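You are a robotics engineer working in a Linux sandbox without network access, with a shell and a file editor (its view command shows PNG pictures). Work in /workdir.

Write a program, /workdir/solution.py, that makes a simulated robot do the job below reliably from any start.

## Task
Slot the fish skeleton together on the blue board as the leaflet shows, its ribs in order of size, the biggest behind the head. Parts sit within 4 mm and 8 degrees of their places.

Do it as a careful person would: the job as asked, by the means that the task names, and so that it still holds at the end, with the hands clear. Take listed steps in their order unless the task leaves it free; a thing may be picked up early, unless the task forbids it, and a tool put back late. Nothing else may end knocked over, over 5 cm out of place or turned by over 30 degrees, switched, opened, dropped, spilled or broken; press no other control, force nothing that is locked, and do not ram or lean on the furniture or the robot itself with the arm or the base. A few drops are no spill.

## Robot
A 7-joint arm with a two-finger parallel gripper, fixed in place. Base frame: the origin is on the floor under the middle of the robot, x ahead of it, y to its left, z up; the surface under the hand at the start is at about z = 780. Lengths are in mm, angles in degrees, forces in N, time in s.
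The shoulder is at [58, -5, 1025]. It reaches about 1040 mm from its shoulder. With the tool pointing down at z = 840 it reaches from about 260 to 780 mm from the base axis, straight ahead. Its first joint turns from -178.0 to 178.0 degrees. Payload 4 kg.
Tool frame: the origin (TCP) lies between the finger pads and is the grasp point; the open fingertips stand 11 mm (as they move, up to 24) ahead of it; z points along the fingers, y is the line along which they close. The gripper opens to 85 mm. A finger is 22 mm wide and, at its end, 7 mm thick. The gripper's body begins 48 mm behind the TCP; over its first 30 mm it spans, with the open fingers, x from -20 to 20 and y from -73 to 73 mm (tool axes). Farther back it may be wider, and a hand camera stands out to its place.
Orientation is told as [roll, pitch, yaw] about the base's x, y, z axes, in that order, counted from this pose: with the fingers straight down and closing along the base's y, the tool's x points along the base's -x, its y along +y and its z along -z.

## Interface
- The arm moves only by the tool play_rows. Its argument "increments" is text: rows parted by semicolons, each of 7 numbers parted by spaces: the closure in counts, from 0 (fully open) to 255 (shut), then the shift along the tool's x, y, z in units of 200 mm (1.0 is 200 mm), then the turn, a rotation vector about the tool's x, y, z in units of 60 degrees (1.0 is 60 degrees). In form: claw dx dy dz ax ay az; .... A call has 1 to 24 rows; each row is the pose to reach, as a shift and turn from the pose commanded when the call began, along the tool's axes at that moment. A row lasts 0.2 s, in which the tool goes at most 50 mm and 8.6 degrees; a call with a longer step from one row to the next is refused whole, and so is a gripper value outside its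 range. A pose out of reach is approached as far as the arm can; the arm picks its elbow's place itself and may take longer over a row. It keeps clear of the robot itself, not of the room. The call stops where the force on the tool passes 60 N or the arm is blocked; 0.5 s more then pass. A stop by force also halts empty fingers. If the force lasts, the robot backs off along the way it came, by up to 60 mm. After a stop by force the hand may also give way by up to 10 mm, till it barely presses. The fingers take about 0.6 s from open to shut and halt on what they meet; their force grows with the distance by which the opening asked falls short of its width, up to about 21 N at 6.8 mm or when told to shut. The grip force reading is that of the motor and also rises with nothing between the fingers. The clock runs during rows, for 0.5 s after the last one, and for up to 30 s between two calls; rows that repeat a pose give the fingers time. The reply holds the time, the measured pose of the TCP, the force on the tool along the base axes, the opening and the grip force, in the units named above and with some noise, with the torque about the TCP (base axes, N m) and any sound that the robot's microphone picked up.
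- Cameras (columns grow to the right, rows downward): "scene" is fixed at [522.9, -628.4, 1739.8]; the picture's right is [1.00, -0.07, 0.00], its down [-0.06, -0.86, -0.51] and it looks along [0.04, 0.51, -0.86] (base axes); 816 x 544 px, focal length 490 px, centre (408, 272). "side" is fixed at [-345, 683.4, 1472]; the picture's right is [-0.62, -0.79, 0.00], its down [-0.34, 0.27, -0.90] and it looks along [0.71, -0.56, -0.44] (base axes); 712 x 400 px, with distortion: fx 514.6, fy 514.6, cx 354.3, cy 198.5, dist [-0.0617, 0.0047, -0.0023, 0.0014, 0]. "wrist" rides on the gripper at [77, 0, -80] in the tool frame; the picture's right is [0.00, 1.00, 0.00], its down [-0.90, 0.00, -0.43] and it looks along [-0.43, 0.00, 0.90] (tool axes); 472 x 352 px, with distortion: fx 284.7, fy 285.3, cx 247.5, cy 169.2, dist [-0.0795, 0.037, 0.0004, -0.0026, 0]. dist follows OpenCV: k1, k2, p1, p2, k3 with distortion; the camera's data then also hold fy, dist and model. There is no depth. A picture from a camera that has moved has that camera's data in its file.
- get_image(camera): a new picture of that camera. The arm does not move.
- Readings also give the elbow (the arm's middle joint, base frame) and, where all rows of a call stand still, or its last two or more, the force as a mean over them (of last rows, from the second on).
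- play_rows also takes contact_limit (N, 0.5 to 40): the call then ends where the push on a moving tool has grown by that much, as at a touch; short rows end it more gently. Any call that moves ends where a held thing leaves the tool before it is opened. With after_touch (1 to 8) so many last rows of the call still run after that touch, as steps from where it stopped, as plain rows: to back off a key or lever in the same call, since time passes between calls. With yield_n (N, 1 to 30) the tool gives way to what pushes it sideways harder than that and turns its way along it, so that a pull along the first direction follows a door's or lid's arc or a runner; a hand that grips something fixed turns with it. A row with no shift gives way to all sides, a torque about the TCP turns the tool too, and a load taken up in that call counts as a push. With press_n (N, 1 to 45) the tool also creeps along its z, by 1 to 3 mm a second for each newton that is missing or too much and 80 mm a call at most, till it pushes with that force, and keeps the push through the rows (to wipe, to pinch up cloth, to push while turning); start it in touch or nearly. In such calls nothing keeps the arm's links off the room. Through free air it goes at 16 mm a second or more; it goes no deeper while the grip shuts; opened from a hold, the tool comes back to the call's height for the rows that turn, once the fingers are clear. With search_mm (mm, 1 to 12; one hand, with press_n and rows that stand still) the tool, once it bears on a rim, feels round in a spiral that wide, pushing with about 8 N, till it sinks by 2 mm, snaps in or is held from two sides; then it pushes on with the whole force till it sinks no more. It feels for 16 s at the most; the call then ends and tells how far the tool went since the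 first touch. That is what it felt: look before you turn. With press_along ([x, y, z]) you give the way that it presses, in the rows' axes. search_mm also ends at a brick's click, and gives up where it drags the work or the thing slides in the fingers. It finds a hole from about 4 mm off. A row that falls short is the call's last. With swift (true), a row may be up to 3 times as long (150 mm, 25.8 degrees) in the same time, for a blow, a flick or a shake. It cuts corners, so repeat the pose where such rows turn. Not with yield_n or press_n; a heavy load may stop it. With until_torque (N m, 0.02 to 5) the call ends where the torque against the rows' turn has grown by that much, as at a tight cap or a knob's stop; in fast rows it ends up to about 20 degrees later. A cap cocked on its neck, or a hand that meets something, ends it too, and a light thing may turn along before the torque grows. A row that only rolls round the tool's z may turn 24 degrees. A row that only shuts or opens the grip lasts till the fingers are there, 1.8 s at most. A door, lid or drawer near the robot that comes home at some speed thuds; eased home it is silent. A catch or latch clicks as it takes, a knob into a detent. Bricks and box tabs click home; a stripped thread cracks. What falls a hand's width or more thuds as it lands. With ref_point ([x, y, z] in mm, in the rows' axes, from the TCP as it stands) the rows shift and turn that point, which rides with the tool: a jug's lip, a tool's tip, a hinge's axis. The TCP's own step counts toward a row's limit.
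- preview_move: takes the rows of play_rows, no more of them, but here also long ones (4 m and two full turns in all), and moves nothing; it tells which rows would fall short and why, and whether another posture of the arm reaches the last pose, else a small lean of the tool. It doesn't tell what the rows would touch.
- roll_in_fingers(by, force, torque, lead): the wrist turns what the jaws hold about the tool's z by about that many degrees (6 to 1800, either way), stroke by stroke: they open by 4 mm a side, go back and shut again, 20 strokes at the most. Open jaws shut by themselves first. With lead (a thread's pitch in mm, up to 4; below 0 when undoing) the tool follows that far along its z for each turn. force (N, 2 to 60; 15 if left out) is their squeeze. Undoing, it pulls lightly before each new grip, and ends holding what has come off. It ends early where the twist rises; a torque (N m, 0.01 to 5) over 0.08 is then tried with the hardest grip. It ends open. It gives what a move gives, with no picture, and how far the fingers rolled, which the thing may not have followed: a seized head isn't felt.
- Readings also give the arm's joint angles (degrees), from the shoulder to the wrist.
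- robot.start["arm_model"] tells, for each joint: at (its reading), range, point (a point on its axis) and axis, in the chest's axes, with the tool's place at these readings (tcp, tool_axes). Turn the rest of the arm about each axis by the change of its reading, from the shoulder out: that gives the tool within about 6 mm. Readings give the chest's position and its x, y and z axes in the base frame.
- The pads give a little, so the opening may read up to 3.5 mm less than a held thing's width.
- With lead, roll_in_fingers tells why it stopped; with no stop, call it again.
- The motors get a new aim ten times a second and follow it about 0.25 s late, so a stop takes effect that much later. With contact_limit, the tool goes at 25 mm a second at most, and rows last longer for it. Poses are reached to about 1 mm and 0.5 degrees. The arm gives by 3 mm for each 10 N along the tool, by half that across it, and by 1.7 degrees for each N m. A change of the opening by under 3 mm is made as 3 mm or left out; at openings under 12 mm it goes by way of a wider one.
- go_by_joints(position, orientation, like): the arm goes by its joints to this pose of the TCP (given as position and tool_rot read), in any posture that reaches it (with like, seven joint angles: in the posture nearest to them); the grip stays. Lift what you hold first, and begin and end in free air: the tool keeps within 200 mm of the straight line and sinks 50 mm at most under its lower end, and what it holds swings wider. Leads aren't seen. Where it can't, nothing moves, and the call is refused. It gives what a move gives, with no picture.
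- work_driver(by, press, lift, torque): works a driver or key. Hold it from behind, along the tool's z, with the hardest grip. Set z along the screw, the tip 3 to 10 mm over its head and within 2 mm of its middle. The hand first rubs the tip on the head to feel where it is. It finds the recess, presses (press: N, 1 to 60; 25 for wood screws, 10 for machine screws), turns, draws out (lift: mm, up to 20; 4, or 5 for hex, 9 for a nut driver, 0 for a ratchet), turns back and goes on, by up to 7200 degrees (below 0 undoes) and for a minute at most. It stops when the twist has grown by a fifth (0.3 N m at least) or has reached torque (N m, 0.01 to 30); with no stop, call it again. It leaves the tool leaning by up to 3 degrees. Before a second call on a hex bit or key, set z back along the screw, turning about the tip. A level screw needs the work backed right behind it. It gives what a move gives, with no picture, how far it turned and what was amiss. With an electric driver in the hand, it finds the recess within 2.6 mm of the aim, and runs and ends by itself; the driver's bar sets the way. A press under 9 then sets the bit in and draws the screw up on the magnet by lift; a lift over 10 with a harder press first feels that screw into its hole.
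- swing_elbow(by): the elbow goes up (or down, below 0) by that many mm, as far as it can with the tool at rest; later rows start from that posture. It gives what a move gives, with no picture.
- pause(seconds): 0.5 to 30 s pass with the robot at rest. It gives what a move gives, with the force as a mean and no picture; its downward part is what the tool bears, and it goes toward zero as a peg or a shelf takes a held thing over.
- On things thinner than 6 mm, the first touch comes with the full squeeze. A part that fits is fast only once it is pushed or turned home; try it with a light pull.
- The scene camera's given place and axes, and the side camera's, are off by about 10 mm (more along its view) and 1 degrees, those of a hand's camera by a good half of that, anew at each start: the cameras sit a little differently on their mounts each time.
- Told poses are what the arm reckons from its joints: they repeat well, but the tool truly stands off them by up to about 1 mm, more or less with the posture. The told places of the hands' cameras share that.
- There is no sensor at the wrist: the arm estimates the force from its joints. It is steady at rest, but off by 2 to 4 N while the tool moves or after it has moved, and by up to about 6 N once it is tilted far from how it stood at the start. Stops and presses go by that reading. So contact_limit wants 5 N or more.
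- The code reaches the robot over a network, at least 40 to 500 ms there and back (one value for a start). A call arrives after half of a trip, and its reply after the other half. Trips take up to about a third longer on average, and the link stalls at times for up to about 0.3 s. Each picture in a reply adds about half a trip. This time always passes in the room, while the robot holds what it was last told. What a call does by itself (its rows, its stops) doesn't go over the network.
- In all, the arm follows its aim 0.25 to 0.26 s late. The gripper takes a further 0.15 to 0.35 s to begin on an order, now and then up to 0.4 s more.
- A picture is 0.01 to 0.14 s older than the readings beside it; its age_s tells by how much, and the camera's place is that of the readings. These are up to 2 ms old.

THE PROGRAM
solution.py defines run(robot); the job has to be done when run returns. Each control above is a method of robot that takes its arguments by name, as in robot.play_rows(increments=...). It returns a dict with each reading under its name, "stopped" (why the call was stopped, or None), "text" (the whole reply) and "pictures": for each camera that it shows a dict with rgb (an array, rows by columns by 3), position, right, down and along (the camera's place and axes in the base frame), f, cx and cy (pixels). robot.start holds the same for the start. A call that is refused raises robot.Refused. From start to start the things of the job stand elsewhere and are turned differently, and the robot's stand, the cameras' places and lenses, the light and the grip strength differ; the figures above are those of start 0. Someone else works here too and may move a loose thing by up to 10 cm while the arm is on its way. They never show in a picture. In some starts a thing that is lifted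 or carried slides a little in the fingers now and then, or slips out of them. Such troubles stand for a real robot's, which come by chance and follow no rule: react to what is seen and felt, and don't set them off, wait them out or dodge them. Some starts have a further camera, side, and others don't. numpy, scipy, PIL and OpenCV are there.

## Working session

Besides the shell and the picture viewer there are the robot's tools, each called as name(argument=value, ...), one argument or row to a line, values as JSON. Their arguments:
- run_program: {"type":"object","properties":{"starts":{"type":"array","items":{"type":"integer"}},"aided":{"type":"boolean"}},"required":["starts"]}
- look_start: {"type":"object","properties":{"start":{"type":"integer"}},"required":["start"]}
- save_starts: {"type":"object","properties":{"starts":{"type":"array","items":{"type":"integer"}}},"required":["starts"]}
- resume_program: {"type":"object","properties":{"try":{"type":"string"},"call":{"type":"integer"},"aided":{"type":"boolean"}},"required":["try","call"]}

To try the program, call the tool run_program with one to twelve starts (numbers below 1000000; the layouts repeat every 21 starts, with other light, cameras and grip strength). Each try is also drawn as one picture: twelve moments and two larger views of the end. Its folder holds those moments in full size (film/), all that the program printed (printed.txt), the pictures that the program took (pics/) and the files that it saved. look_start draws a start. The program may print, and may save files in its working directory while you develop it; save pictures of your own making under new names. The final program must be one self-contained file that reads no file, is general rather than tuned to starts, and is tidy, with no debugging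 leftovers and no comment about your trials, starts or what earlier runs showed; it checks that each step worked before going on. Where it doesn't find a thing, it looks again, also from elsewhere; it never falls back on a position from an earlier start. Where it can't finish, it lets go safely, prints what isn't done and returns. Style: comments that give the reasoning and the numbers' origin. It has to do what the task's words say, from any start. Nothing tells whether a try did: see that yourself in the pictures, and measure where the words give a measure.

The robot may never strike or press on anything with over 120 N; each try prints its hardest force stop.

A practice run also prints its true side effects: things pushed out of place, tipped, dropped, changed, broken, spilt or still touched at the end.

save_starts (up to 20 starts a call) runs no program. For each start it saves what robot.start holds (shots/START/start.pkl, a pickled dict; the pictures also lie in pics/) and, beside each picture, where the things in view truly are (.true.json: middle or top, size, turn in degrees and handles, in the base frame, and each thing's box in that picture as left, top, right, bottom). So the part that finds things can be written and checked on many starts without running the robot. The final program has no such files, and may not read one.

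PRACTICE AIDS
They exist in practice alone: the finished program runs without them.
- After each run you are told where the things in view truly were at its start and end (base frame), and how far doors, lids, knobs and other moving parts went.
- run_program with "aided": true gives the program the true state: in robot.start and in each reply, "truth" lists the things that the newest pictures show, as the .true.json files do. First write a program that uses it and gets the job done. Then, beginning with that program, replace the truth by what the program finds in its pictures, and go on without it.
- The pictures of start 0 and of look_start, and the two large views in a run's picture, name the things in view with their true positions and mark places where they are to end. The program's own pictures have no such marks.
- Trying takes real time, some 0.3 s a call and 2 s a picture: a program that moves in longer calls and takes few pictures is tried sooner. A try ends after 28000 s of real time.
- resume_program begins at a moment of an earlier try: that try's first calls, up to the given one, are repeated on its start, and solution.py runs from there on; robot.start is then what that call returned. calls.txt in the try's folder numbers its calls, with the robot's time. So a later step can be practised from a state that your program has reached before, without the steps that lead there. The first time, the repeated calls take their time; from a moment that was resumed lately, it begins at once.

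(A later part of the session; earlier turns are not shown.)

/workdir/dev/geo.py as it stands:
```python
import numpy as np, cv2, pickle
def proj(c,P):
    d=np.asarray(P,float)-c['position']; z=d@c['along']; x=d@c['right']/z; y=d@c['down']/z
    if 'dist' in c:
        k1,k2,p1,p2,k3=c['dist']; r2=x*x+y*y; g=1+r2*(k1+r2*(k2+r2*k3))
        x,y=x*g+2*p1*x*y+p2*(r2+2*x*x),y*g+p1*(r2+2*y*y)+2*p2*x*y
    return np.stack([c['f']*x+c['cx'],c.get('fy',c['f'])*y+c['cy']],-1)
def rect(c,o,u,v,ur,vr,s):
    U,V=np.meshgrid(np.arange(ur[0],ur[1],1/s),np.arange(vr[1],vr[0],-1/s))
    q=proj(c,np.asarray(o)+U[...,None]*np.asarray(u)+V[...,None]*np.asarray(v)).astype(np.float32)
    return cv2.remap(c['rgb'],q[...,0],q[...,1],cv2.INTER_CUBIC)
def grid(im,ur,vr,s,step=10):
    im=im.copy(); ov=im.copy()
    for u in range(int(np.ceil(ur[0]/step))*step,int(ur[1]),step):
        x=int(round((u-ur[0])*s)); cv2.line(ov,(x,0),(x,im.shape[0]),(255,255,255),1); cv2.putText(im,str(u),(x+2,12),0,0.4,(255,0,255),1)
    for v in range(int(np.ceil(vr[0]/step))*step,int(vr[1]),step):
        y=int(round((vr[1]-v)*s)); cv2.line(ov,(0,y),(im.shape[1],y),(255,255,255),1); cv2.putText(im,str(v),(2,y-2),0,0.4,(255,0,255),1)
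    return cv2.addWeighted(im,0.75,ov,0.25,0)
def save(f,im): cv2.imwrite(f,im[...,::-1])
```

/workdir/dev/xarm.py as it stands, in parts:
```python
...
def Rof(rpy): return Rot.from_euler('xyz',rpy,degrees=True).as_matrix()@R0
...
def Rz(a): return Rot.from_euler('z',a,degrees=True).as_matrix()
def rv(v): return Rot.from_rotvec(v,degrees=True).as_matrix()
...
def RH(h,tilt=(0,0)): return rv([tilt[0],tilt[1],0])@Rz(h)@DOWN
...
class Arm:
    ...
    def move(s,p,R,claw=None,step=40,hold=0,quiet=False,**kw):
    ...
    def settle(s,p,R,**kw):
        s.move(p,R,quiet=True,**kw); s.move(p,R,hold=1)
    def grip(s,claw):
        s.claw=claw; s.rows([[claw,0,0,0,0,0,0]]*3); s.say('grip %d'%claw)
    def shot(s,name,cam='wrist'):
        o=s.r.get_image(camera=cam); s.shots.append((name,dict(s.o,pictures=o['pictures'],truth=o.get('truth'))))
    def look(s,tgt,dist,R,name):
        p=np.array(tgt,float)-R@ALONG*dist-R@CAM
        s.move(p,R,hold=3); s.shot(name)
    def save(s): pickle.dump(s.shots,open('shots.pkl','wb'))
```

View /workdir/pics/a.png

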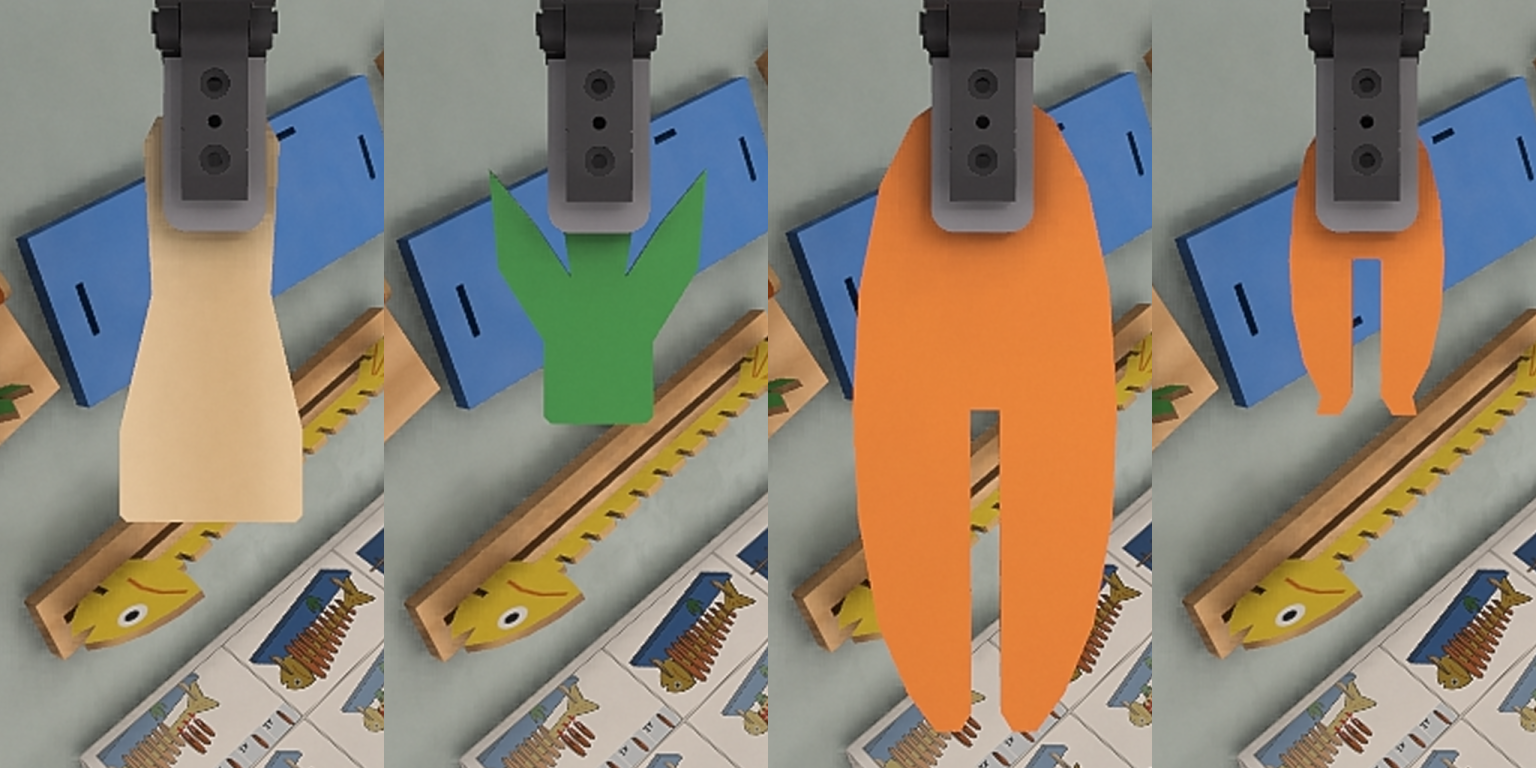

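```bash
cd /workdir; cat > solution.py <<'E'
import sys; sys.path.insert(0,'/workdir/dev')
from xarm import *
def tr(o,names=('fish backbone','grooved strip')): print('   ',[(t['name'],t['centre'],t['yaw'],t['tilt'],t['foot_top_z']) for t in o['truth'] if t['name'] in names])
def run(robot):
    a=Arm(robot)
    T=robot.start['truth']
    t=[t for t in T if t['name']=='fish backbone'][0]
    c=np.array(t['centre']); yaw=t['yaw']
    u=Rz(yaw)[:,0]; n=Rz(yaw+90)[:,0]
    a.move([600,0,1050],RH(0),quiet=True)
    # side views of the backbone
    for s in (-130,0,130):
        a.look(c+u*s,170,RH(yaw+90+180-10 if s>0 else yaw+90+180+10,(0,0)) if False else rv(u*30)@RH(yaw+(0 if s>0 else 180)),'bb%d'%s) if False else None
    g=np.array([c[0],c[1],842.])
    for tilt in np.arange(0,20,0.5):
        R=rv(u*tilt)@RH(yaw)
        if R[:,2]@n<0: R=rv(-u*tilt)@RH(yaw)
        foot=np.array([c[0],c[1],800.]); g=foot-R[:,2]*42
        w=g-R[:,2]*309.5
        w2=w-R[:,2]*25
        if max(np.linalg.norm(w-[60,0,1025]),np.linalg.norm(w2-[60,0,1025]))<730: break
    print('tilt',tilt)
    a.move(g-R[:,2]*120-n*30,R,claw=140); a.shot('pre1')
    a.settle(g-R[:,2]*40-n*8,R); a.shot('pre2')
    a.settle(g,R,step=15); print(a.o['joint angles']); a.shot('at'); tr(a.shots[-1][1])
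    a.grip(255); a.shot('grip'); tr(a.shots[-1][1]); a.shot('grips','side'); tr(a.shots[-1][1]); print(a.o['moment'])
    for d in (5,10,15,25):
        a.move(g-R[:,2]*d-n*d*0.1,R,step=5); a.shot('l%d'%d,'side'); tr(a.shots[-1][1])
    a.move(g-R[:,2]*100-n*30,R); a.shot('held'); tr(a.shots[-1][1])
    a.move([620,0,1050],RH(yaw)); a.shot('held2'); tr(a.shots[-1][1]); print(a.o['moment'])
    sc=robot.start['pictures']['scene']
    z=sc['down']; y=sc['along']
    R=np.c_[np.cross(y,z),y,z]
    if R[0,0]<0: R=np.c_[-R[:,0],-R[:,1],z]
    for d in (400,):
        p=sc['position']+sc['along']*d
        a.move(p,R,hold=3); a.shot('show','scene')
    if sc['position'][1]>0:
      for s in (-110,110):
        a.move(sc['position']+sc['along']*280+sc['right']*s,R,hold=3); a.shot('show%d'%s,'scene')
    a.save()
E
```

```text
(no output)
```

run_program(
  starts=[2,3],
  aided=true,
)

```text
start 2: the program ran to its end; ended at 36 s after 27 calls; force stops 0; side effects: fs spine is still touched; picture: runs/007_start2/film.png
truly, at the start (base frame, mm): fish backbone middle [843.0, 16.0, 838.0], turned -86.0 degrees; fish rib middle [561.0, 394.0, 833.0], turned -64.0 degrees; fish rib middle [577.0, 360.0, 855.0], turned -64.0 degrees; fish rib middle [594.0, 326.0, 819.0], turned -64.0 degrees; fish rib middle [611.0, 292.0, 842.0], turned -64.0 degrees; fish rib middle [628.0, 258.0, 828.0], turned -64.0 degrees; forked prop middle [648.0, 403.0, 829.0], turned -64.0 degrees; plywood seaweed middle [685.0, 326.0, 821.0], turned -64.0 degrees; fish rib middle [513.0, -337.0, 846.0], turned -54.0 degrees; fish rib middle [535.0, -368.0, 823.0], turned -54.0 degrees; fish rib middle [557.0, -399.0, 851.0], turned -54.0 degrees; fish rib middle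 [579.0, -429.0, 837.0], turned -54.0 degrees; forked prop middle [586.0, -299.0, 829.0], turned -54.0 degrees; plywood seaweed middle [636.0, -368.0, 821.0], turned -54.0 degrees; blue display board middle [682.0, 0.0, 789.0], turned -90.0 degrees
truly, at the end (base frame, mm): fish backbone middle [605.0, -152.0, 1197.0], turned -50.0 degrees; fish rib middle [561.0, 394.0, 833.0], turned -64.0 degrees; fish rib middle [577.0, 360.0, 855.0], turned -64.0 degrees; fish rib middle [594.0, 326.0, 819.0], turned -64.0 degrees; fish rib middle [611.0, 292.0, 842.0], turned -64.0 degrees; fish rib middle [628.0, 258.0, 828.0], turned -64.0 degrees; plywood seaweed middle [685.0, 326.0, 821.0], turned -64.0 degrees; fish rib middle [513.0, -337.0, 846.0], turned -54.0 degrees; fish rib middle [535.0, -368.0, 823.0], turned -54.0 degrees; fish rib middle [557.0, -399.0, 851.0], turned -54.0 degrees; fish rib middle [579.0, -429.0, 837.0], turned -54.0 degrees; forked prop middle [586.0, -299.0, 829.0], turned -54.0 degrees; plywood seaweed middle [636.0, -368.0, 821.0], turned -54.0 degrees; blue display board middle [682.0, 0.0, 789.0], turned -90.0 degrees
-10.7, 0.0, 94.1] F [-1.6, 3.2, 1.0] w 38.9 0.2  
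move [835.4  15.5 841.3] 16.6 [835.6, 14.8, 841.8] [-10.4, -0.1, 93.8] F [-1.6, 1.8, 0.9] w 38.9 0.1  
[175.1, -76.0, 141.3, 14.9, 37.4, 81.8, -90.5]
    [('fish backbone', [843.0, 16.0, 838.0], -86.0, 0, [785.0, 891.0]), ('grooved strip', [843.0, 11.0, 789.0], -86.0, 0, [780.0, 798.0])]
grip 255 19.1 [834.9, 15.7, 843.3] [-10.5, 0.0, 94.0] F [-3.3, 2.7, 1.6] w 5.9 38.6  ['mean force:[-3.02, 1.92, 0.93]']
    [('fish backbone', [835.0, 15.0, 840.0], -86.0, 10, [787.0, 893.0]), ('grooved strip', [844.0, 11.0, 791.0], -86.0, 6, [780.0, 803.0])]
    [('fish backbone', [835.0, 15.0, 840.0], -86.0, 10, [787.0, 893.0]), ('grooved strip', [844.0, 11.0, 791.0], -86.0, 6, [780.0, 803.0])]
[-0.31, -0.25, -0.18]
move [834.   15.4 846.2] 21.7 [834.4, 13.5, 845.2] [-10.5, -0.3, 93.9] F [-2.9, 1.2, -3.6] w 5.9 38.6  
    [('fish backbone', [835.0, 13.0, 842.0], -86.0, 10, [788.0, 895.0]), ('grooved strip', [844.0, 9.0, 791.0], -86.0, 6, [780.0, 803.0])]
move [832.5  15.3 851.1] 23.5 [832.7, 16.0, 850.9] [-10.5, -0.5, 93.9] F [-2.3, 1.1, -3.2] w 5.9 37.7  
    [('fish backbone', [833.0, 15.0, 848.0], -86.0, 10, [793.0, 902.0]), ('grooved strip', [843.0, 12.0, 793.0], -86.0, 5, [780.0, 806.0])]
move [831.1  15.2 856. ] 25.3 [831.4, 14.9, 857.1] [-10.8, 0.8, 94.4] F [-1.9, 0.6, -0.8] w 5.9 37.8  
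    [('fish backbone', [832.0, 14.0, 853.0], -86.0, 11, [798.0, 908.0]), ('grooved strip', [842.0, 10.0, 789.0], -86.0, 0, [780.0, 798.0])]
move [828.3  15.  865.9] 27.0 [828.2, 15.6, 864.5] [-10.3, 0.1, 93.9] F [-2.6, 3.5, -2.0] w 5.9 38.6  
    [('fish backbone', [829.0, 15.0, 863.0], -86.0, 10, [810.0, 915.0]), ('grooved strip', [842.0, 10.0, 789.0], -86.0, 0, [780.0, 798.0])]
move [787.3  12.1 939.6] 29.8 [787.2, 11.7, 939.5] [-10.5, -0.2, 93.9] F [-3.7, -0.1, -1.5] w 5.9 38.8  
    [('fish backbone', [788.0, 11.0, 936.0], -86.0, 10, [882.0, 990.0]), ('grooved strip', [842.0, 10.0, 789.0], -86.0, 0, [780.0, 798.0])]
move [ 620.    0. 1050.] 32.2 [619.3, 0.5, 1049.9] [-0.3, 0.1, 93.9] F [-1.2, 3.0, -0.8] w 5.9 38.3  
    [('fish backbone', [620.0, 0.0, 1046.0], -86.0, 0, [993.0, 1099.0]), ('grooved strip', [842.0, 10.0, 789.0], -86.0, 0, [780.0, 798.0])]
[-0.21, -0.23, -0.04]
move [ 584.9 -351.  1403.9] 35.5 [604.4, -149.7, 1200.2] [18.2, 17.1, 129.6] F [-0.9, 1.5, -2.0] w 5.9 38.8  ['out of reach, approached as far as the arm can:row 7 (row 7: joint 1, 3, 6 at its end (1 is at the shoulder); short by 37.0 mm and 7.0 degrees)']

start 3: the program ran to its end; ended at 33 s after 31 calls; force stops 0; side effects: fs spine is still touched; picture: runs/007_start3/film.png
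truly, at the start (base frame, mm): fish backbone middle [811.0, 29.0, 838.0], turned -96.0 degrees; fish rib middle [602.0, 350.0, 833.0], turned -103.0 degrees; fish rib middle [593.0, 313.0, 855.0], turned -103.0 degrees; fish rib middle [584.0, 276.0, 819.0], turned -103.0 degrees; fish rib middle [575.0, 239.0, 842.0], turned -103.0 degrees; fish rib middle [567.0, 202.0, 828.0], turned -103.0 degrees; forked prop middle [675.0, 301.0, 829.0], turned -103.0 degrees; plywood seaweed middle [655.0, 218.0, 821.0], turned -103.0 degrees; fish rib middle [599.0, -324.0, 846.0], turned -106.0 degrees; fish rib middle [589.0, -360.0, 823.0], turned -106.0 degrees; fish rib middle [578.0, -397.0, 851.0], turned -106.0 degrees; fish rib middle [568.0, -433.0, 837.0], turned -106.0 degrees; forked prop middle [675.0, -357.0, 829.0], turned -106.0 degrees; plywood seaweed middle [652.0, -439.0, 821.0], turned -106.0 degrees; slotted block middle [615.0, 269.0, 789.0], turned -103.0 degrees; blue display board middle [632.0, -50.0, 789.0], turned -90.0 degrees
truly, at the end (base frame, mm): fish backbone middle [356.0, 358.0, 1364.0], turned 23.0 degrees; fish rib middle [602.0, 350.0, 833.0], turned -103.0 degrees; fish rib middle [593.0, 313.0, 855.0], turned -103.0 degrees; fish rib middle [584.0, 276.0, 819.0], turned -103.0 degrees; fish rib middle [575.0, 239.0, 842.0], turned -103.0 degrees; fish rib middle [567.0, 202.0, 828.0], turned -103.0 degrees; forked prop middle [675.0, 301.0, 829.0], turned -103.0 degrees; plywood seaweed middle [655.0, 218.0, 821.0], turned -103.0 degrees; fish rib middle [599.0, -324.0, 846.0], turned -106.0 degrees; fish rib middle [589.0, -360.0, 823.0], turned -106.0 degrees; fish rib middle [578.0, -397.0, 851.0], turned -106.0 degrees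; fish rib middle [568.0, -433.0, 837.0], turned -106.0 degrees; forked prop middle [675.0, -357.0, 829.0], turned -106.0 degrees; plywood seaweed middle [652.0, -439.0, 821.0], turned -106.0 degrees
.0, 891.0]), ('grooved strip', [810.0, 24.0, 789.0], -96.0, 0, [780.0, 798.0])]
grip 255 16.3 [806.2, 29.5, 841.5] [-5.7, -0.3, 83.8] F [0.8, -0.7, 1.7] w 6.1 37.3  ['mean force:[0.56, -0.7, 1.02]']
    [('fish backbone', [806.0, 29.0, 839.0], -96.0, 5, [785.0, 892.0]), ('grooved strip', [810.0, 24.0, 789.0], -96.0, 1, [780.0, 799.0])]
    [('fish backbone', [806.0, 29.0, 839.0], -96.0, 5, [785.0, 892.0]), ('grooved strip', [810.0, 24.0, 789.0], -96.0, 1, [780.0, 799.0])]
[0.2, 0.15, 0.02]
move [805.6  29.6 846.7] 17.5 [805.2, 29.6, 844.7] [-5.8, 0.5, 84.2] F [1.0, -0.5, -2.7] w 6.1 37.9  
    [('fish backbone', [805.0, 29.0, 842.0], -96.0, 6, [786.0, 898.0]), ('grooved strip', [809.0, 24.0, 790.0], -96.0, 1, [780.0, 799.0])]
move [804.6  29.7 851.7] 18.6 [804.8, 28.6, 853.1] [-6.1, 0.0, 84.1] F [-0.1, -0.1, -3.8] w 6.1 37.7  
    [('fish backbone', [805.0, 28.0, 850.0], -96.0, 6, [796.0, 904.0]), ('grooved strip', [810.0, 23.0, 794.0], -96.0, 2, [780.0, 809.0])]
move [803.6  29.8 856.7] 19.5 [804.3, 31.0, 857.8] [-6.2, -0.3, 84.2] F [0.8, 0.6, -1.0] w 6.1 37.4  
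    [('fish backbone', [804.0, 31.0, 854.0], -96.0, 6, [801.0, 908.0]), ('grooved strip', [810.0, 25.0, 789.0], -96.0, 0, [780.0, 798.0])]
move [801.5  30.  866.6] 20.6 [801.2, 29.8, 866.8] [-6.2, -0.3, 83.7] F [0.5, 0.6, -0.9] w 6.1 37.3  
    [('fish backbone', [801.0, 29.0, 863.0], -96.0, 6, [810.0, 917.0]), ('grooved strip', [810.0, 25.0, 789.0], -96.0, 0, [780.0, 798.0])]
move [766.4  33.7 941.2] 21.9 [766.3, 34.0, 940.4] [-5.9, 0.0, 84.0] F [1.0, 0.3, 0.0] w 6.1 37.5  
    [('fish backbone', [767.0, 34.0, 938.0], -96.0, 6, [884.0, 992.0]), ('grooved strip', [810.0, 25.0, 789.0], -96.0, 0, [780.0, 798.0])]
move [ 620.    0. 1050.] 23.8 [619.9, -0.5, 1050.4] [0.2, 0.0, 84.1] F [-0.9, 0.6, 1.2] w 6.1 37.7  
    [('fish backbone', [620.0, 0.0, 1047.0], -96.0, 0, [993.0, 1101.0]), ('grooved strip', [810.0, 25.0, 789.0], -96.0, 0, [780.0, 798.0])]
[-0.11, -0.16, 0.02]
move [ 487.6  330.2 1271.6] 28.9 [488.2, 330.7, 1270.4] [-51.7, 0.1, -156.7] F [0.1, 1.4, -2.0] w 6.1 37.9  ['mean force:[0.33, 0.82, -2.17]']
move [ 559.7  441.4 1366.1] 30.6 [512.1, 368.6, 1303.4] [-52.1, 0.2, -156.9] F [-0.4, 0.8, -2.5] w 6.1 37.3  ['out of reach, approached as far as the arm can:row 2 (row 2: joint 4, 6 at its end (1 is at the shoulder); short by 9.0 mm and 0.0 degrees)']
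move [ 357.4  355.  1366.1] 33.2 [357.4, 356.4, 1365.8] [-52.1, -0.1, -157.1] F [0.1, 1.7, -1.2] w 6.1 37.6  ['mean force:[0.1, 2.07, -1.15]']
```

```bash
cd /workdir; python3 - <<'E'
import sys; sys.path.insert(0,'dev')
from geo import *
from xarm import Rof
for s in range(21):
    st=pickle.load(open(f'shots/{s}/start.pkl','rb')); print(s,st['joint angles'],end=' | ')
print()
for n,o in pickle.load(open('runs/007_start2/shots.pkl','rb'))[:2]: print(n,o['joint angles'])
for n,o in pickle.load(open('runs/006_start3/shots.pkl','rb'))[::5]: print(n,o['joint angles'])
S=dict(pickle.load(open('runs/007_start3/shots.pkl','rb')))
ims=[]
for n in ('show','show110'):
    o=S[n]; c=o['pictures']['scene']; R=Rof(o['tool_rot']); p=np.array(o['position'])
    w=R[:,1]*np.sign(R[:,1]@c['along'])
    im=rect(c,p-w*3,R[:,0],-R[:,2],(-210,210),(-70,60),4.4)
    ims.append(grid(im,(-210,210),(-70,60),4.4,20))
save('pics/a.png',np.vstack(ims))
save('pics/b.png',np.hstack([S[n]['pictures']['wrist']['rgb'] for n in ('pre1','pre2','held2')]))
E
```

```text
0 [-25.6, 14.1, 24.5, 79.9, -5.8, 87.2, -130.3] | 1 [26.0, 13.7, -12.2, 77.7, 2.9, 89.0, 142.0] | 2 [122.6, -42.8, 77.6, 84.5, 42.8, 102.3, 141.9] | 3 [-22.6, 24.4, -61.6, 90.6, 21.8, 78.1, 138.6] | 4 [-22.4, 23.4, -60.5, 90.7, 20.7, 78.0, 139.5] | 5 [10.3, 20.1, 30.2, 76.3, -10.0, 86.3, -161.0] | 6 [-2.5, 31.1, -38.9, 66.6, 18.9, 88.2, 147.3] | 7 [-8.4, 11.7, 29.7, 79.9, -5.8, 89.8, -142.4] | 8 [-2.4, 26.0, -38.9, 80.1, 16.3, 79.6, 143.4] | 9 [-33.4, 22.1, -63.2, 82.2, 19.6, 87.5, 151.2] | 10 [-48.6, 10.5, 0.3, 95.0, 0.0, 74.4, -131.3] | 11 [45.8, 14.5, -3.3, 80.5, 0.8, 85.0, 130.9] | 12 [-45.6, 46.2, -97.3, 90.2, 46.0, 95.0, 130.3] | 13 [-0.3, 12.7, 24.2, 86.1, -5.2, 82.3, -155.4] | 14 [-9.0, 13.7, 31.7, 82.8, -7.2, 85.5, -139.5] | 15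 [40.6, 13.7, -1.4, 79.1, 0.3, 87.2, 138.1] | 16 [-16.1, 26.6, 30.8, 71.4, -13.3, 85.4, -134.8] | 17 [-32.9, 16.6, 11.1, 88.6, -3.2, 75.1, -135.6] | 18 [-14.8, 17.0, -46.2, 76.8, 12.2, 91.1, 150.1] | 19 [13.7, 15.1, -26.3, 82.3, 6.7, 84.1, 140.2] | 20 [-13.8, 25.1, -50.7, 87.8, 19.8, 76.3, 141.2] | 
pre1 [170.3, -60.2, 141.8, 31.1, 33.8, 84.1, -94.9]
pre2 [172.5, -69.5, 141.6, 24.1, 36.2, 80.4, -93.2]
board0 [-8.9, 48.4, -12.2, 43.7, 9.1, 88.5, 0.5]
boardc-150_0 [-24.4, 48.7, -10.5, 64.9, 8.8, 67.0, 13.8]
boardc0_-90 [1.3, 44.5, 11.3, 73.4, -8.6, 62.9, -79.0]
grip_forked prop89 [25.9, 62.4, -0.4, 35.4, 0.4, 82.2, -39.3]
held_plywood seaweed72 [23.0, 51.9, 14.6, 22.3, -11.7, 106.4, -120.2]
fish rib140 [48.7, -2.5, -22.6, 105.3, 100.5, 49.5, -159.6]
pre_fish rib95 [34.5, 53.5, 4.2, 48.8, -3.3, 77.8, -44.4]
grip_fish rib86 [23.9, 41.5, 4.2, 80.2, -3.2, 58.5, -32.1]
held_fish rib68 [29.3, 41.5, 4.6, 43.0, -3.0, 95.6, -39.3]
```

View /workdir/pics/a.png

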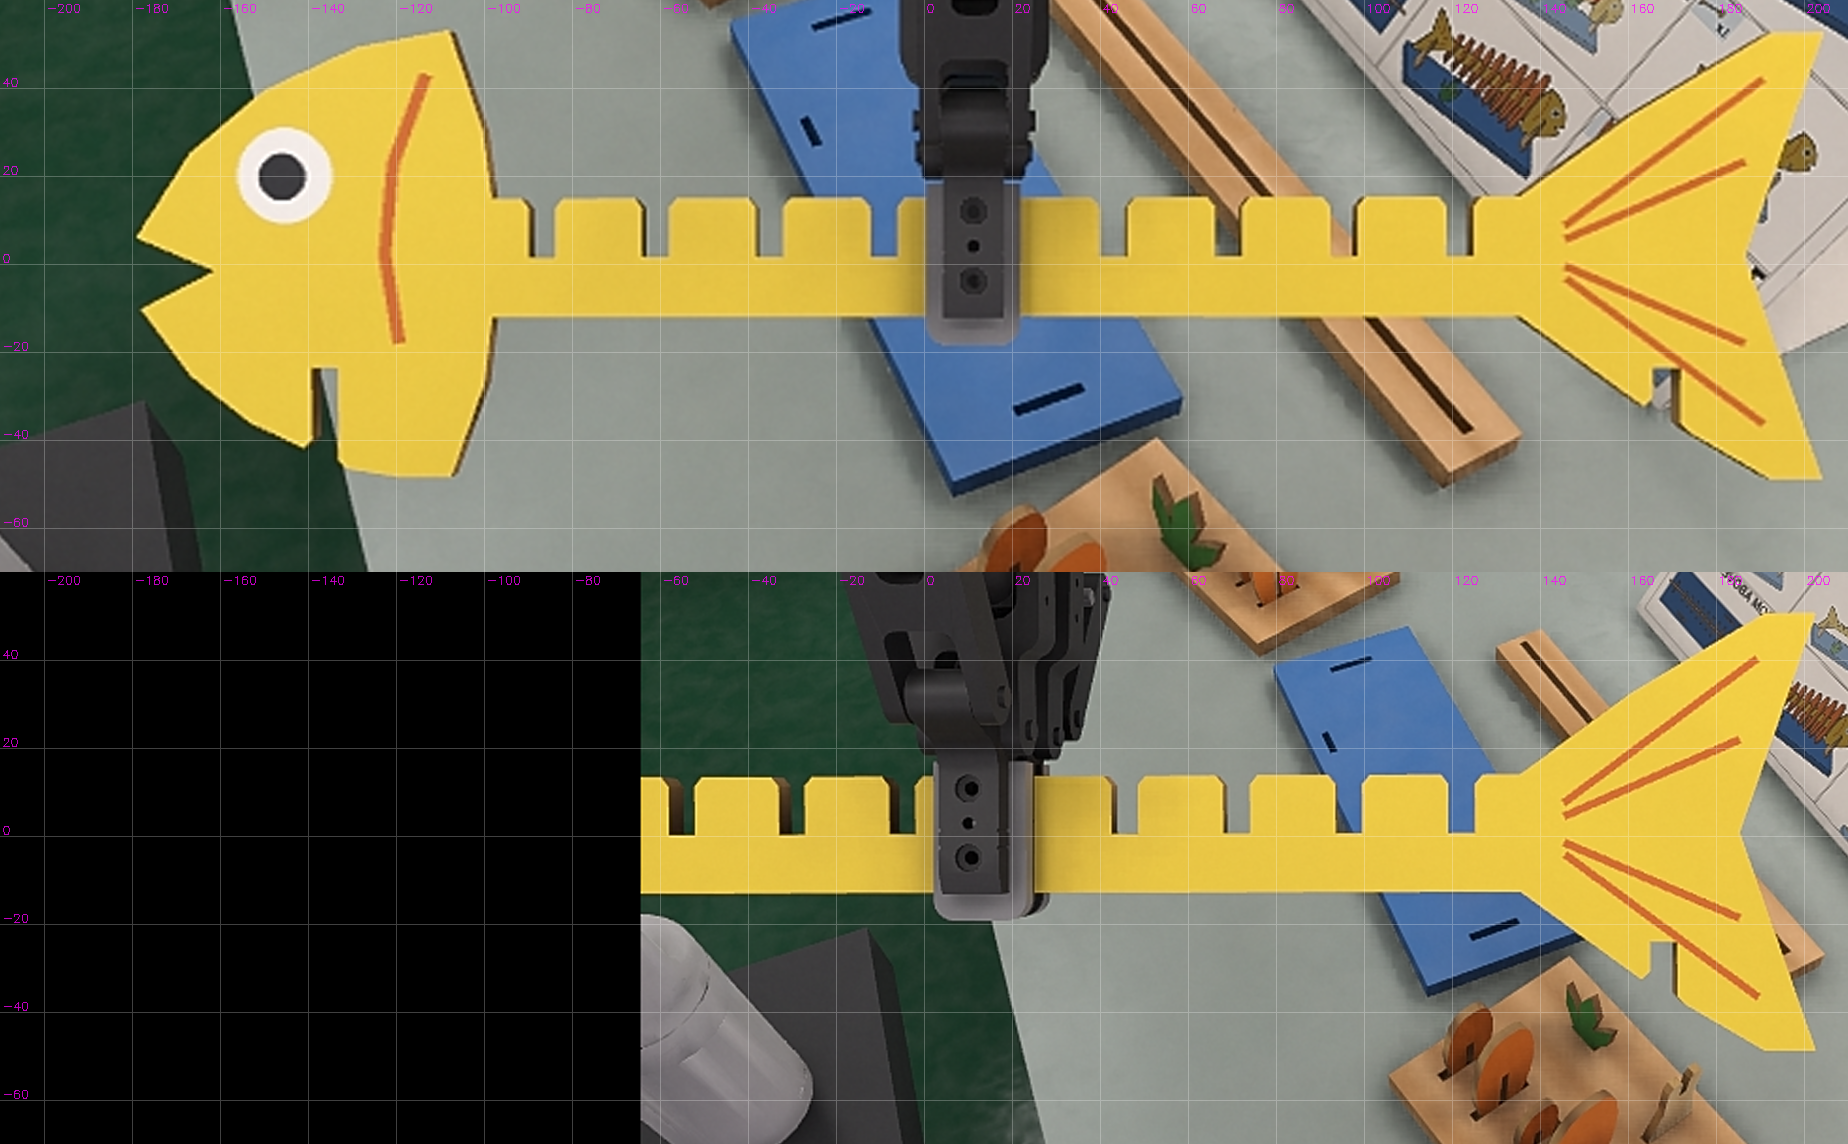

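View /workdir/pics/b.png

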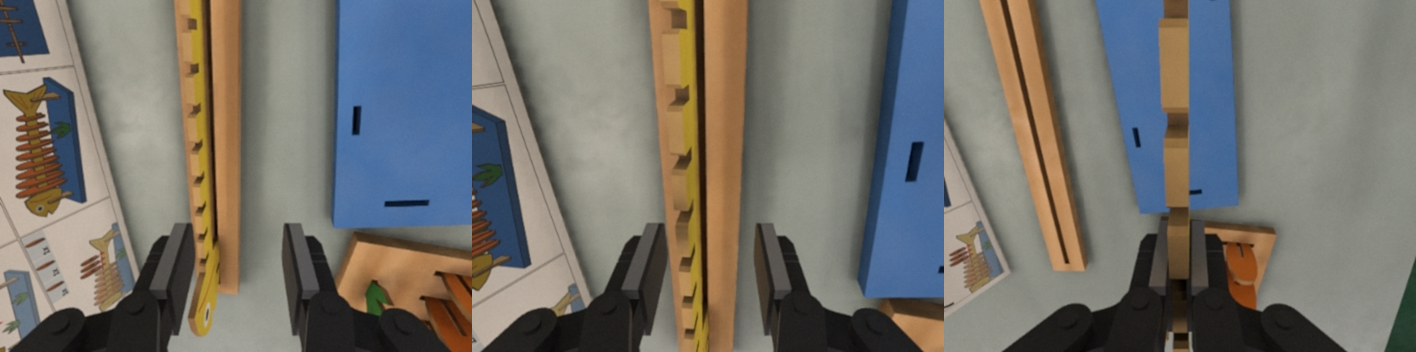

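```bash
cd /workdir; mkdir -p src; cat > src/00_head.py <<'E'
"""Slots the plywood fish skeleton together on its blue board."""
import cv2
import numpy as np
from scipy.ndimage import gaussian_filter1d, map_coordinates
from scipy.optimize import least_squares, linear_sum_assignment
from scipy.spatial import cKDTree
from scipy.spatial.transform import Rotation


# ---------------------------------------------------------------- poses (4 x 4, mm, degrees)

def pose(shift=(0, 0, 0), turn=(0, 0, 0)):
    """A pose from a shift and a rotation vector."""
    m = np.eye(4)
    m[:3, :3] = cv2.Rodrigues(np.radians(np.asarray(turn, float)))[0]
    m[:3, 3] = shift
    return m


def flat(x=0.0, y=0.0, z=0.0, yaw=0.0):
    """A pose that is turned about the vertical only."""
    return pose((x, y, z), (0, 0, yaw))


def raised(m, height):
    return flat(z=height) @ m


def inverse(m):
    return np.linalg.inv(m)


def apply(m, points):
    return np.asarray(points, float) @ m[:3, :3].T + m[:3, 3]


def turn_of(m):
    return Rotation.from_matrix(m[:3, :3]).as_rotvec(degrees=True)


def yaw_of(m):
    return np.degrees(np.arctan2(m[1, 0], m[0, 0]))


def wrap(angle):
    return (angle + 180.0) % 360.0 - 180.0


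def length(v):
    return np.linalg.norm(v, axis=-1)


E
cat > src/10_shape.py <<'E'
# ---------------------------------------------------------------- shapes

BLUE, YELLOW, ORANGE, WOOD, GREEN, TABLE, OTHER = range(7)


class Plate:
    """A flat thing: an outline and its slots in the x-y plane, `thick` along z.

    `frame` carries that plane into the thing's own frame, in which z is up.
    """

    def __init__(self, rings, thick, face, rim, frame):
        self.thick, self.face, self.rim, self.frame = thick, face, rim, frame
        turned = []
        for k, ring in enumerate(rings):
            ring = np.array(ring, float)
            # The material lies to the left of every edge.
            anticlockwise = cv2.contourArea(ring.astype(np.float32), True) > 0
            turned.append(ring if anticlockwise == (k == 0) else ring[::-1])
        self.outline = turned[0]
        self.a = np.vstack(turned)
        self.b = np.vstack([np.roll(ring, -1, 0) for ring in turned])
        step = self.b - self.a
        self.out = np.c_[step[:, 1], -step[:, 0]] / length(step)[:, None]
        self.low = np.r_[self.outline.min(0), -thick / 2]
        self.high = np.r_[self.outline.max(0), thick / 2]
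        self.edges = self._edges([len(ring) for ring in turned])

    def _edges(self, sizes):
        """Rows of (start, end, normal of one face, normal of the other) for every sharp edge."""
        rows, first, half = [], 0, self.thick / 2
        for k, size in enumerate(sizes):
            for i in range(first, first + size):
                a, b, out = self.a[i], self.b[i], np.r_[self.out[i], 0]
                before = np.r_[self.out[first + (i - first - 1) % size], 0]
                for side in (1, -1) if k == 0 else (1,):    # slots are blind
                    rows.append([[*a, side * half], [*b, side * half], [0, 0, side], out])
                if k == 0 and out @ before < 0.8:
                    rows.append([[*a, -half], [*a, half], before, out])
            first += size
        return np.array(rows, float)

    def inside(self, points):
        """Whether points of the plane lie within the outline (even-odd rule)."""
        a, b = self.outline, np.roll(self.outline, -1, 0)
        x, y = points[:, :1], points[:, 1:2]
        rise = np.where(b[:, 1] == a[:, 1], 1e-9, b[:, 1] - a[:, 1])
        crossed = ((a[:, 1] > y) != (b[:, 1] > y)) & (
            x < a[:, 0] + (y - a[:, 1]) * (b[:, 0] - a[:, 0]) / rise)
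        return crossed.sum(1) % 2 == 1

    def hit(self, eye, rays):
        """How far along each ray (in the plate's axes) it is met, and whether on a face."""
        rays = np.where(np.abs(rays) < 1e-9, 1e-9, rays)
        t0, t1 = (self.low - eye) / rays, (self.high - eye) / rays
        enter, leave = np.minimum(t0, t1).max(1), np.maximum(t0, t1).min(1)
        depth, on_face = np.full(len(rays), np.inf), np.zeros(len(rays), bool)
        near = np.flatnonzero((enter <= leave) & (leave > 0))
        if len(near):
            d = rays[near]
            t = np.minimum(t0[near, 2], t1[near, 2])
            face = np.where(self.inside(eye[:2] + t[:, None] * d[:, :2]) & (t > 0), t, np.inf)
            n = len(self.outline)
            a, step, out = self.a[:n], self.b[:n] - self.a[:n], self.out[:n]
            facing = d[:, :2] @ out.T
            t = ((a - eye[:2]) * out).sum(1) / np.minimum(facing, -1e-9)
            along = (((eye[:2] - a) * step).sum(1) + t * (d[:, :2] @ step.T)) / (step ** 2).sum(1)
            met = ((facing < 0) & (t > 0) & (along >= 0) & (along <= 1)
                   & (np.abs(eye[2] + t * d[:, 2:]) <= self.thick / 2))
            rim = np.where(met, t, np.inf).min(1)
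            depth[near], on_face[near] = np.minimum(face, rim), face < rim
        return depth, on_face


def box(x, y, size_x, size_y):
    return [(x + i * size_x / 2, y + j * size_y / 2) for i, j in ((-1, -1), (1, -1), (1, 1), (-1, 1))]


def mirrored(half):
    """A symmetric outline from its right half, given from the bottom up."""
    return half + [(-x, y) for x, y in half[::-1] if x > 0]


def cast(bodies, eye, rays):
    """Depth, index of the body and colour that each ray meets first; bodies are (plate, pose)."""
    depth = np.full(len(rays), np.inf)
    which, colour = np.full(len(rays), -1), np.full(len(rays), TABLE)
    for k, (plate, place) in enumerate(bodies):
        back = inverse(place @ plate.frame)
        t, on_face = plate.hit(apply(back, eye), rays @ back[:3, :3].T)
        nearer = t < depth
        depth[nearer], which[nearer] = t[nearer], k
        colour[nearer] = np.where(on_face[nearer], plate.face, plate.rim)
    return depth, which, colour


E
cat > src/20_kit.py <<'E'
# ---------------------------------------------------------------- the kit
# All sizes were measured on the parts in close-up pictures. A base's frame lies in the middle
# of its top, x along it; a part's frame lies in the middle of its foot, x across its face.

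PLY = 6.0           # thickness of every part
SLOT = 6.6          # width of every slot
BASE_HEIGHT = 18.0  # of the board, the blocks and the strip
SLOT_DEPTH = 13.0   # of the slots in them
TABLE_Z = 780.0     # from the robot's description
BASE_Z = TABLE_Z + BASE_HEIGHT


def base_plate(size, slots, colour):
    return Plate([box(0, 0, *size)] + slots, BASE_HEIGHT, colour, colour, flat(z=-BASE_HEIGHT / 2))


def part_plate(outline, colour):
    return Plate([outline], PLY, colour, WOOD, pose(turn=(90, 0, 0)))


def rib_plate(height, width):
    """An ellipse with two flat feet, slotted up to its middle."""
    angles = np.radians(np.arange(-60, 91, 15))
    side = [(width / 2 * np.cos(a), height / 2 * (1 + np.sin(a))) for a in angles]
    side[-1] = (0, height)
    slot = [(SLOT / 2, height / 2), (SLOT / 2, 4), (SLOT / 2 + 2.5, 0), (10.8, 0)]
    return part_plate(mirrored(slot + side), ORANGE)


PROP = part_plate(mirrored([(18.5, 0), (20, 1.5), (20, 20), (13, 49), (14.5, 84), (12, 89),
                            (5.8, 89), (3.3, 85), (3.3, 68)]), WOOD)
WEED = part_plate(mirrored([(10.5, 0), (12, 1.5), (12, 18), (22, 34), (24, 56), (6, 33),
                            (8, 52), (0, 72)]), GREEN)
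RIBS = [rib_plate(140 - 9 * k, 58 - 3 * k) for k in range(9)]
BOARD = base_plate((370, 136), [box(158, 0, SLOT, 40.6), box(-158, 0, SLOT, 40.6),
                                box(72, -54, 24.6, SLOT), box(-72, 54, 24.6, SLOT)], BLUE)

E
cat > src/30_view.py <<'E'
# ---------------------------------------------------------------- pictures

class View:
    """A picture with its camera. `told` is the camera's pose as the robot reports it."""

    def __init__(self, picture, mount=None):
        self.rgb = picture["rgb"]
        self.size = np.array(self.rgb.shape[1::-1])
        self.focal = np.array([picture["f"], picture.get("fy", picture["f"])])
        self.centre = np.array([picture["cx"], picture["cy"]])
        self.dist = np.array(picture.get("dist", np.zeros(5)), float)
        self.told = np.eye(4)
        axes = np.column_stack([picture[k] for k in ("right", "down", "along")])
        self.told[:3, :3] = Rotation.from_matrix(axes).as_matrix()
        self.told[:3, 3] = picture["position"]
        self.camera = self.told if mount is None else self.told @ mount
        self.hand = []      # bodies that ride with the camera and hide things

    def project(self, points, camera=None):
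        p = apply(inverse(self.camera if camera is None else camera), points)
        z = np.maximum(p[..., 2], 1e-3)
        # Far outside the picture the lens model folds back, so points are held short of that.
        x, y = np.clip(p[..., 0] / z, -2, 2), np.clip(p[..., 1] / z, -2, 2)
        k1, k2, p1, p2, k3 = self.dist
        r2 = x * x + y * y
        gain = 1 + r2 * (k1 + r2 * (k2 + r2 * k3))
        bent = [x * gain + 2 * p1 * x * y + p2 * (r2 + 2 * x * x),
                y * gain + p1 * (r2 + 2 * y * y) + 2 * p2 * x * y]
        return np.stack(bent, -1) * self.focal + self.centre

    def rays(self, pixels):
        """Directions, in the base frame, in which pixels look."""
        unit = (np.asarray(pixels, float) - self.centre) / self.focal
        xy = cv2.undistortPoints(unit.reshape(-1, 1, 2), np.eye(3), self.dist)[:, 0]
        return np.c_[xy, np.ones(len(xy))] @ self.camera[:3, :3].T

    def within(self, pixels, margin=0):
        return ((pixels >= margin) & (pixels <= self.size - 1 - margin)).all(-1)


class Edges:
    """Points on the edges of some bodies that a view can see, with the picture across each."""

    STEP = 0.25     # px between samples across an edge

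    def __init__(self, view, bodies, others=(), reach=3.0):
        self.view, self.reach = view, reach
        eye = view.camera[:3, 3]
        points, ways, owner = [], [], []
        for k, (plate, place) in enumerate(bodies):
            m = place @ plate.frame
            a, b = apply(m, plate.edges[:, 0]), apply(m, plate.edges[:, 1])
            facing = np.einsum("nfi,ni->nf", plate.edges[:, 2:] @ m[:3, :3].T, eye - a).max(1) > 0
            a, b = a[facing], b[facing]
            span = np.minimum(length(view.project(a) - view.project(b)), 2 * view.size[0])
            for p, q, count in zip(a, b, np.round(span / 3).astype(int)):
                points.append(p + (np.arange(count)[:, None] + 0.5) / max(count, 1) * (q - p))
                ways.append(np.tile((q - p) / length(q - p), (count, 1)))
                owner.append(np.full(count, k))
        points, ways, owner = np.vstack(points), np.vstack(ways), np.concatenate(owner)
        pixels = view.project(points)
        keep = np.flatnonzero(view.within(pixels, 3) & (points[:, 2] > TABLE_Z + 1))
        distance = length(points[keep] - eye)
        depth = cast([*bodies, *others, *view.hand], eye, (points[keep] - eye) / distance[:, None])[0]
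        keep = keep[depth > distance - 0.5]
        points, pixels, owner = points[keep], pixels[keep], owner[keep]
        along = view.project(points + 0.1 * ways[keep]) - pixels
        along /= np.maximum(length(along), 1e-9)[:, None]
        normals = along[:, ::-1] * [1, -1]
        # Two edges under 3 px apart blur into one that lies where neither does.
        keep = np.ones(len(points), bool)
        i, j = cKDTree(pixels).query_pairs(3.5, output_type="ndarray").T
        for p, q in ((i, j), (j, i)):
            apart = np.abs(((pixels[q] - pixels[p]) * normals[p]).sum(1))
            keep[p[(apart > 0.7) & (apart < 3.0)]] = False
        self.points, self.pixels, self.normals = points[keep], pixels[keep], normals[keep]
        self.owner = owner[keep]
        self.slope = self._slopes(along[keep])

    def _slopes(self, along):
        """How fast the colour changes across each edge, from -reach to reach."""
        self.offsets = np.arange(-self.reach - 1, self.reach + 1.01, self.STEP)
        at = (self.pixels[:, None, None] + self.offsets[:, None, None] * self.normals[:, None, None]
              + np.arange(-1.5, 2)[:, None] * along[:, None, None])
        image = self.view.rgb.astype(np.float32)
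        colour = np.stack([map_coordinates(image[..., c], [at[..., 1], at[..., 0]], order=1,
                                           mode="nearest").mean(2) for c in range(3)], -1)
        return length(gaussian_filter1d(colour, 0.6 / self.STEP, axis=1, order=1)) / self.STEP

    def peaks(self, expected, window):
        """The strongest edge within `window` px of where each is expected, and its weight."""
        s = self.slope
        is_peak = (s[:, 1:-1] >= s[:, :-2]) & (s[:, 1:-1] > s[:, 2:])
        away = np.abs(self.offsets[1:-1] - expected[:, None])
        merit = np.where(is_peak & (away <= window), s[:, 1:-1] / (1 + (away / window) ** 2), 0)
        rows, k = np.arange(len(s)), merit.argmax(1) + 1
        before, top, after = s[rows, k - 1], s[rows, k], s[rows, k + 1]
        shift = 0.5 * (after - before) / np.maximum(2 * top - before - after, 1e-9)
        # Grain and wood figure stay under 4 levels a pixel; edges from 15 on are fully trusted.
        weight = np.clip((top - 4) / 11, 0, 1) * (merit.max(1, initial=0) > 0)
        return self.offsets[k] + np.clip(shift, -1, 1) * self.STEP, weight

    def moved(self, motion=np.eye(4), camera=None):
        """How far the points go across their edges when the bodies move or the camera does."""
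        pixels = self.view.project(apply(motion, self.points), camera)
        return ((pixels - self.pixels) * self.normals).sum(1)


E
cat > build.sh <<'E'
#!/bin/bash
cd /workdir; cat src/*.py > fish.py
E
chmod +x build.sh; ./build.sh
cat > dev/cal0.py <<'E'
import sys; sys.path.insert(0,'/workdir'); sys.path.insert(0,'/workdir/dev')
from fish import *
import pickle, geo
np.set_printoptions(precision=2,suppress=True,linewidth=200)
S=pickle.load(open('runs/006_start3/shots.pkl','rb'))
views=[View(o['pictures']['wrist']) for n,o in S[:14]]
OUT=base_plate((370,136),[],BLUE)
board=flat(632,-50,798,-90)
x=np.zeros(10+6*len(views))
def unpack(x):
    M=pose(x[:3],x[3:6]); B=flat(632+x[6],-50+x[7],798+x[8],-90+x[9])
    cams=[]
    for k,v in enumerate(views):
        e=x[10+6*k:16+6*k]; c=v.told@M; p=c[:3,3]
        cams.append(pose(p+e[:3],e[3:])@pose(-p)@c)
    return B,cams
def blueness(v):
    f=v.rgb.astype(np.float32); b=np.clip((f[...,2]-f[...,0])/(f.sum(2)+20)*600,0,100); return np.dstack([b,b,b])
raw=[v.rgb for v in views]
for it,win in enumerate((16,10,5,2.5,2,2)):
    B,cams=unpack(x)
    for v,c,r in zip(views,cams,raw):
        v.camera=c; v.rgb=r
        if it<2: v.rgb=blueness(v)
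    E=[Edges(v,[(OUT,B)],reach=win) for v in views]
    P=[e.peaks(np.zeros(len(e.points)),win) for e in E]
    def res(y):
        B2,cams=unpack(y); mo=B2@inverse(B)
        r=[(e.moved(mo,c)-o)*np.sqrt(w) for e,c,(o,w) in zip(E,cams,P)]
        pr=np.r_[y[:3]/5,y[3:6]/1,y[8]/1,(y[10:].reshape(-1,6)/[.3,.3,.3,.05,.05,.05]).ravel()]
        return np.r_[np.concatenate(r)/0.5,pr]
    r=least_squares(res,x,loss='soft_l1',f_scale=max(0.7,win/2),max_nfev=8); x=r.x
    print(win,x[:10],np.median(np.abs(r.fun))*0.5)
print(x[10:].reshape(-1,6))
B,cams=unpack(x)
pickle.dump((pose(x[:3],x[3:6]),B,cams),open('dev/cal3.pkl','wb'))
for gamma in (1,2.2):
  print('gamma',gamma)
  for k,(v,c) in enumerate(zip(views,cams)):
    v.camera=c; v.rgb=(raw[k]/255.)**gamma*255
    out=[]
    for cx,cy,sx,sy in ((158,0,6.6,40.6),(-158,0,6.6,40.6),(72,-54,24.6,6.6),(-72,54,24.6,6.6)):
        q=v.project(apply(B,[[cx,cy,0]]))[0]
        if not v.within(q,30) or q[1]>215: continue
        vals=[]
        for ax,(c0,s0,c1,s1) in enumerate(((cx,sx,cy,sy),(cy,sy,cx,sx))):
            t=np.arange(-s0/2-6,s0/2+6,0.05); u=np.linspace(-0.25,0.25,9)*s1
            P=np.zeros((len(t),len(u),3)); P[...,ax]=c0+t[:,None]; P[...,1-ax]=c1+u
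            q=v.project(apply(B,P)); pr=map_coordinates(v.rgb.sum(2).astype(float),[q[...,1],q[...,0]],order=3).mean(1)
            g=np.gradient(gaussian_filter1d(pr,4)); lo,hi=t[g.argmin()],t[g.argmax()]
            vals+=[c0+(lo+hi)/2,hi-lo]
        out.append(np.array(vals))
    if k in (0,1,5,6,7,8,11,12): print(S[k][0],*out)
E
python3 dev/cal0.py
```

```text
16 [ 3.53 -2.    1.35  0.39  0.14 -0.09  0.11  0.71  0.02  0.04] 0.1479680575242419
10 [ 3.68 -2.45  1.41  0.32  0.1  -0.1   0.11  0.7   0.02  0.05] 0.11998700094290764
5 [ 3.77 -3.22  0.7   0.28  0.09 -0.09 -0.2   0.66 -0.21  0.06] 0.09521396107824828
2.5 [ 3.72 -3.35  0.37  0.22  0.1  -0.1  -0.05  0.67  0.08  0.06] 0.08062475030300102
2 [ 3.72 -3.39  0.35  0.22  0.1  -0.1  -0.04  0.67  0.08  0.06] 0.07912691103688249
2 [ 3.72 -3.39  0.35  0.22  0.1  -0.1  -0.04  0.67  0.08  0.06] 0.07877976088119804
[[ 0.24 -0.03 -0.66 -0.    0.11 -0.01]
 [ 0.13  0.38  0.07 -0.04  0.04  0.01]
 [-0.38  0.48  0.13 -0.06 -0.02 -0.06]
 [ 0.25 -0.37  0.13  0.03  0.01 -0.03]
 [-0.41 -0.33  0.33 -0.02 -0.02  0.06]
 [ 0.31 -0.08  0.11  0.01 -0.    0.01]
 [-0.21  0.44 -0.07  0.01 -0.01  0.03]
 [-0.06  3.93  0.03  0.01  0.02 -0.01]
 [ 0.19  0.    0.08  0.01 -0.   -0.01]
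 [-0.15 -0.   -0.2  -0.04  0.01  0.04]
 [ 0.02  0.    0.06 -0.02 -0.   -0.01]
 [ 0.14 -0.09 -0.09 -0.   -0.02 -0.01]
 [-0.09 -3.87 -0.16 -0.04  0.    0.01]
 [-0.1  -0.1  -0.1  -0.05  0.01 -0.02]]
gamma 1
board0 [158.23   6.45  -0.1   41.  ] [-158.2     6.4    -0.02   40.55] [-75.27  24.85  51.9    5.7 ]
board-60 [158.2    6.5   -0.12  40.85] [ 74.95  24.8  -52.25   6.2 ] [-75.32  24.35  52.13   5.65]
boardc-150_0 [158.08   6.65  -0.12  41.15]
boardc-150_90 [157.95   6.6   -0.12  41.05] [ 59.98  -4.35 -52.37   6.45]
boardc-150_-90 [153.73   6.55   0.03  41.05]
boardc0_0 [-75.65  25.    52.     6.4 ]
boardc150_0 [-158.1     6.7     0.03   41.05] [-74.65  25.    52.08   6.45]
boardc150_90 [-153.82    6.45    0.05   41.1 ]
gamma 2.2
board0 [158.23   7.35  -0.1   41.7 ] [-158.22    7.35    0.     41.8 ] [-75.32  25.45  51.95   6.8 ]
board-60 [158.15   7.1   -0.1   41.6 ] [ 74.93  25.55 -52.2    7.1 ] [-75.32  25.55  52.08   6.95]
boardc-150_0 [157.98   7.15  -0.05  41.6 ]
boardc-150_90 [157.95   7.2   -0.1   41.6 ] [ 59.85  -4.1  -52.3    6.9 ]
boardc-150_-90 [153.73   7.25  -0.05  41.3 ]
boardc0_0 [-75.65  25.6   52.08   6.95]
boardc150_0 [-158.1     7.1     0.03   41.55] [-74.67  25.55  52.18   6.85]
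boardc150_90 [-153.85    7.      0.1    41.3 ]
```

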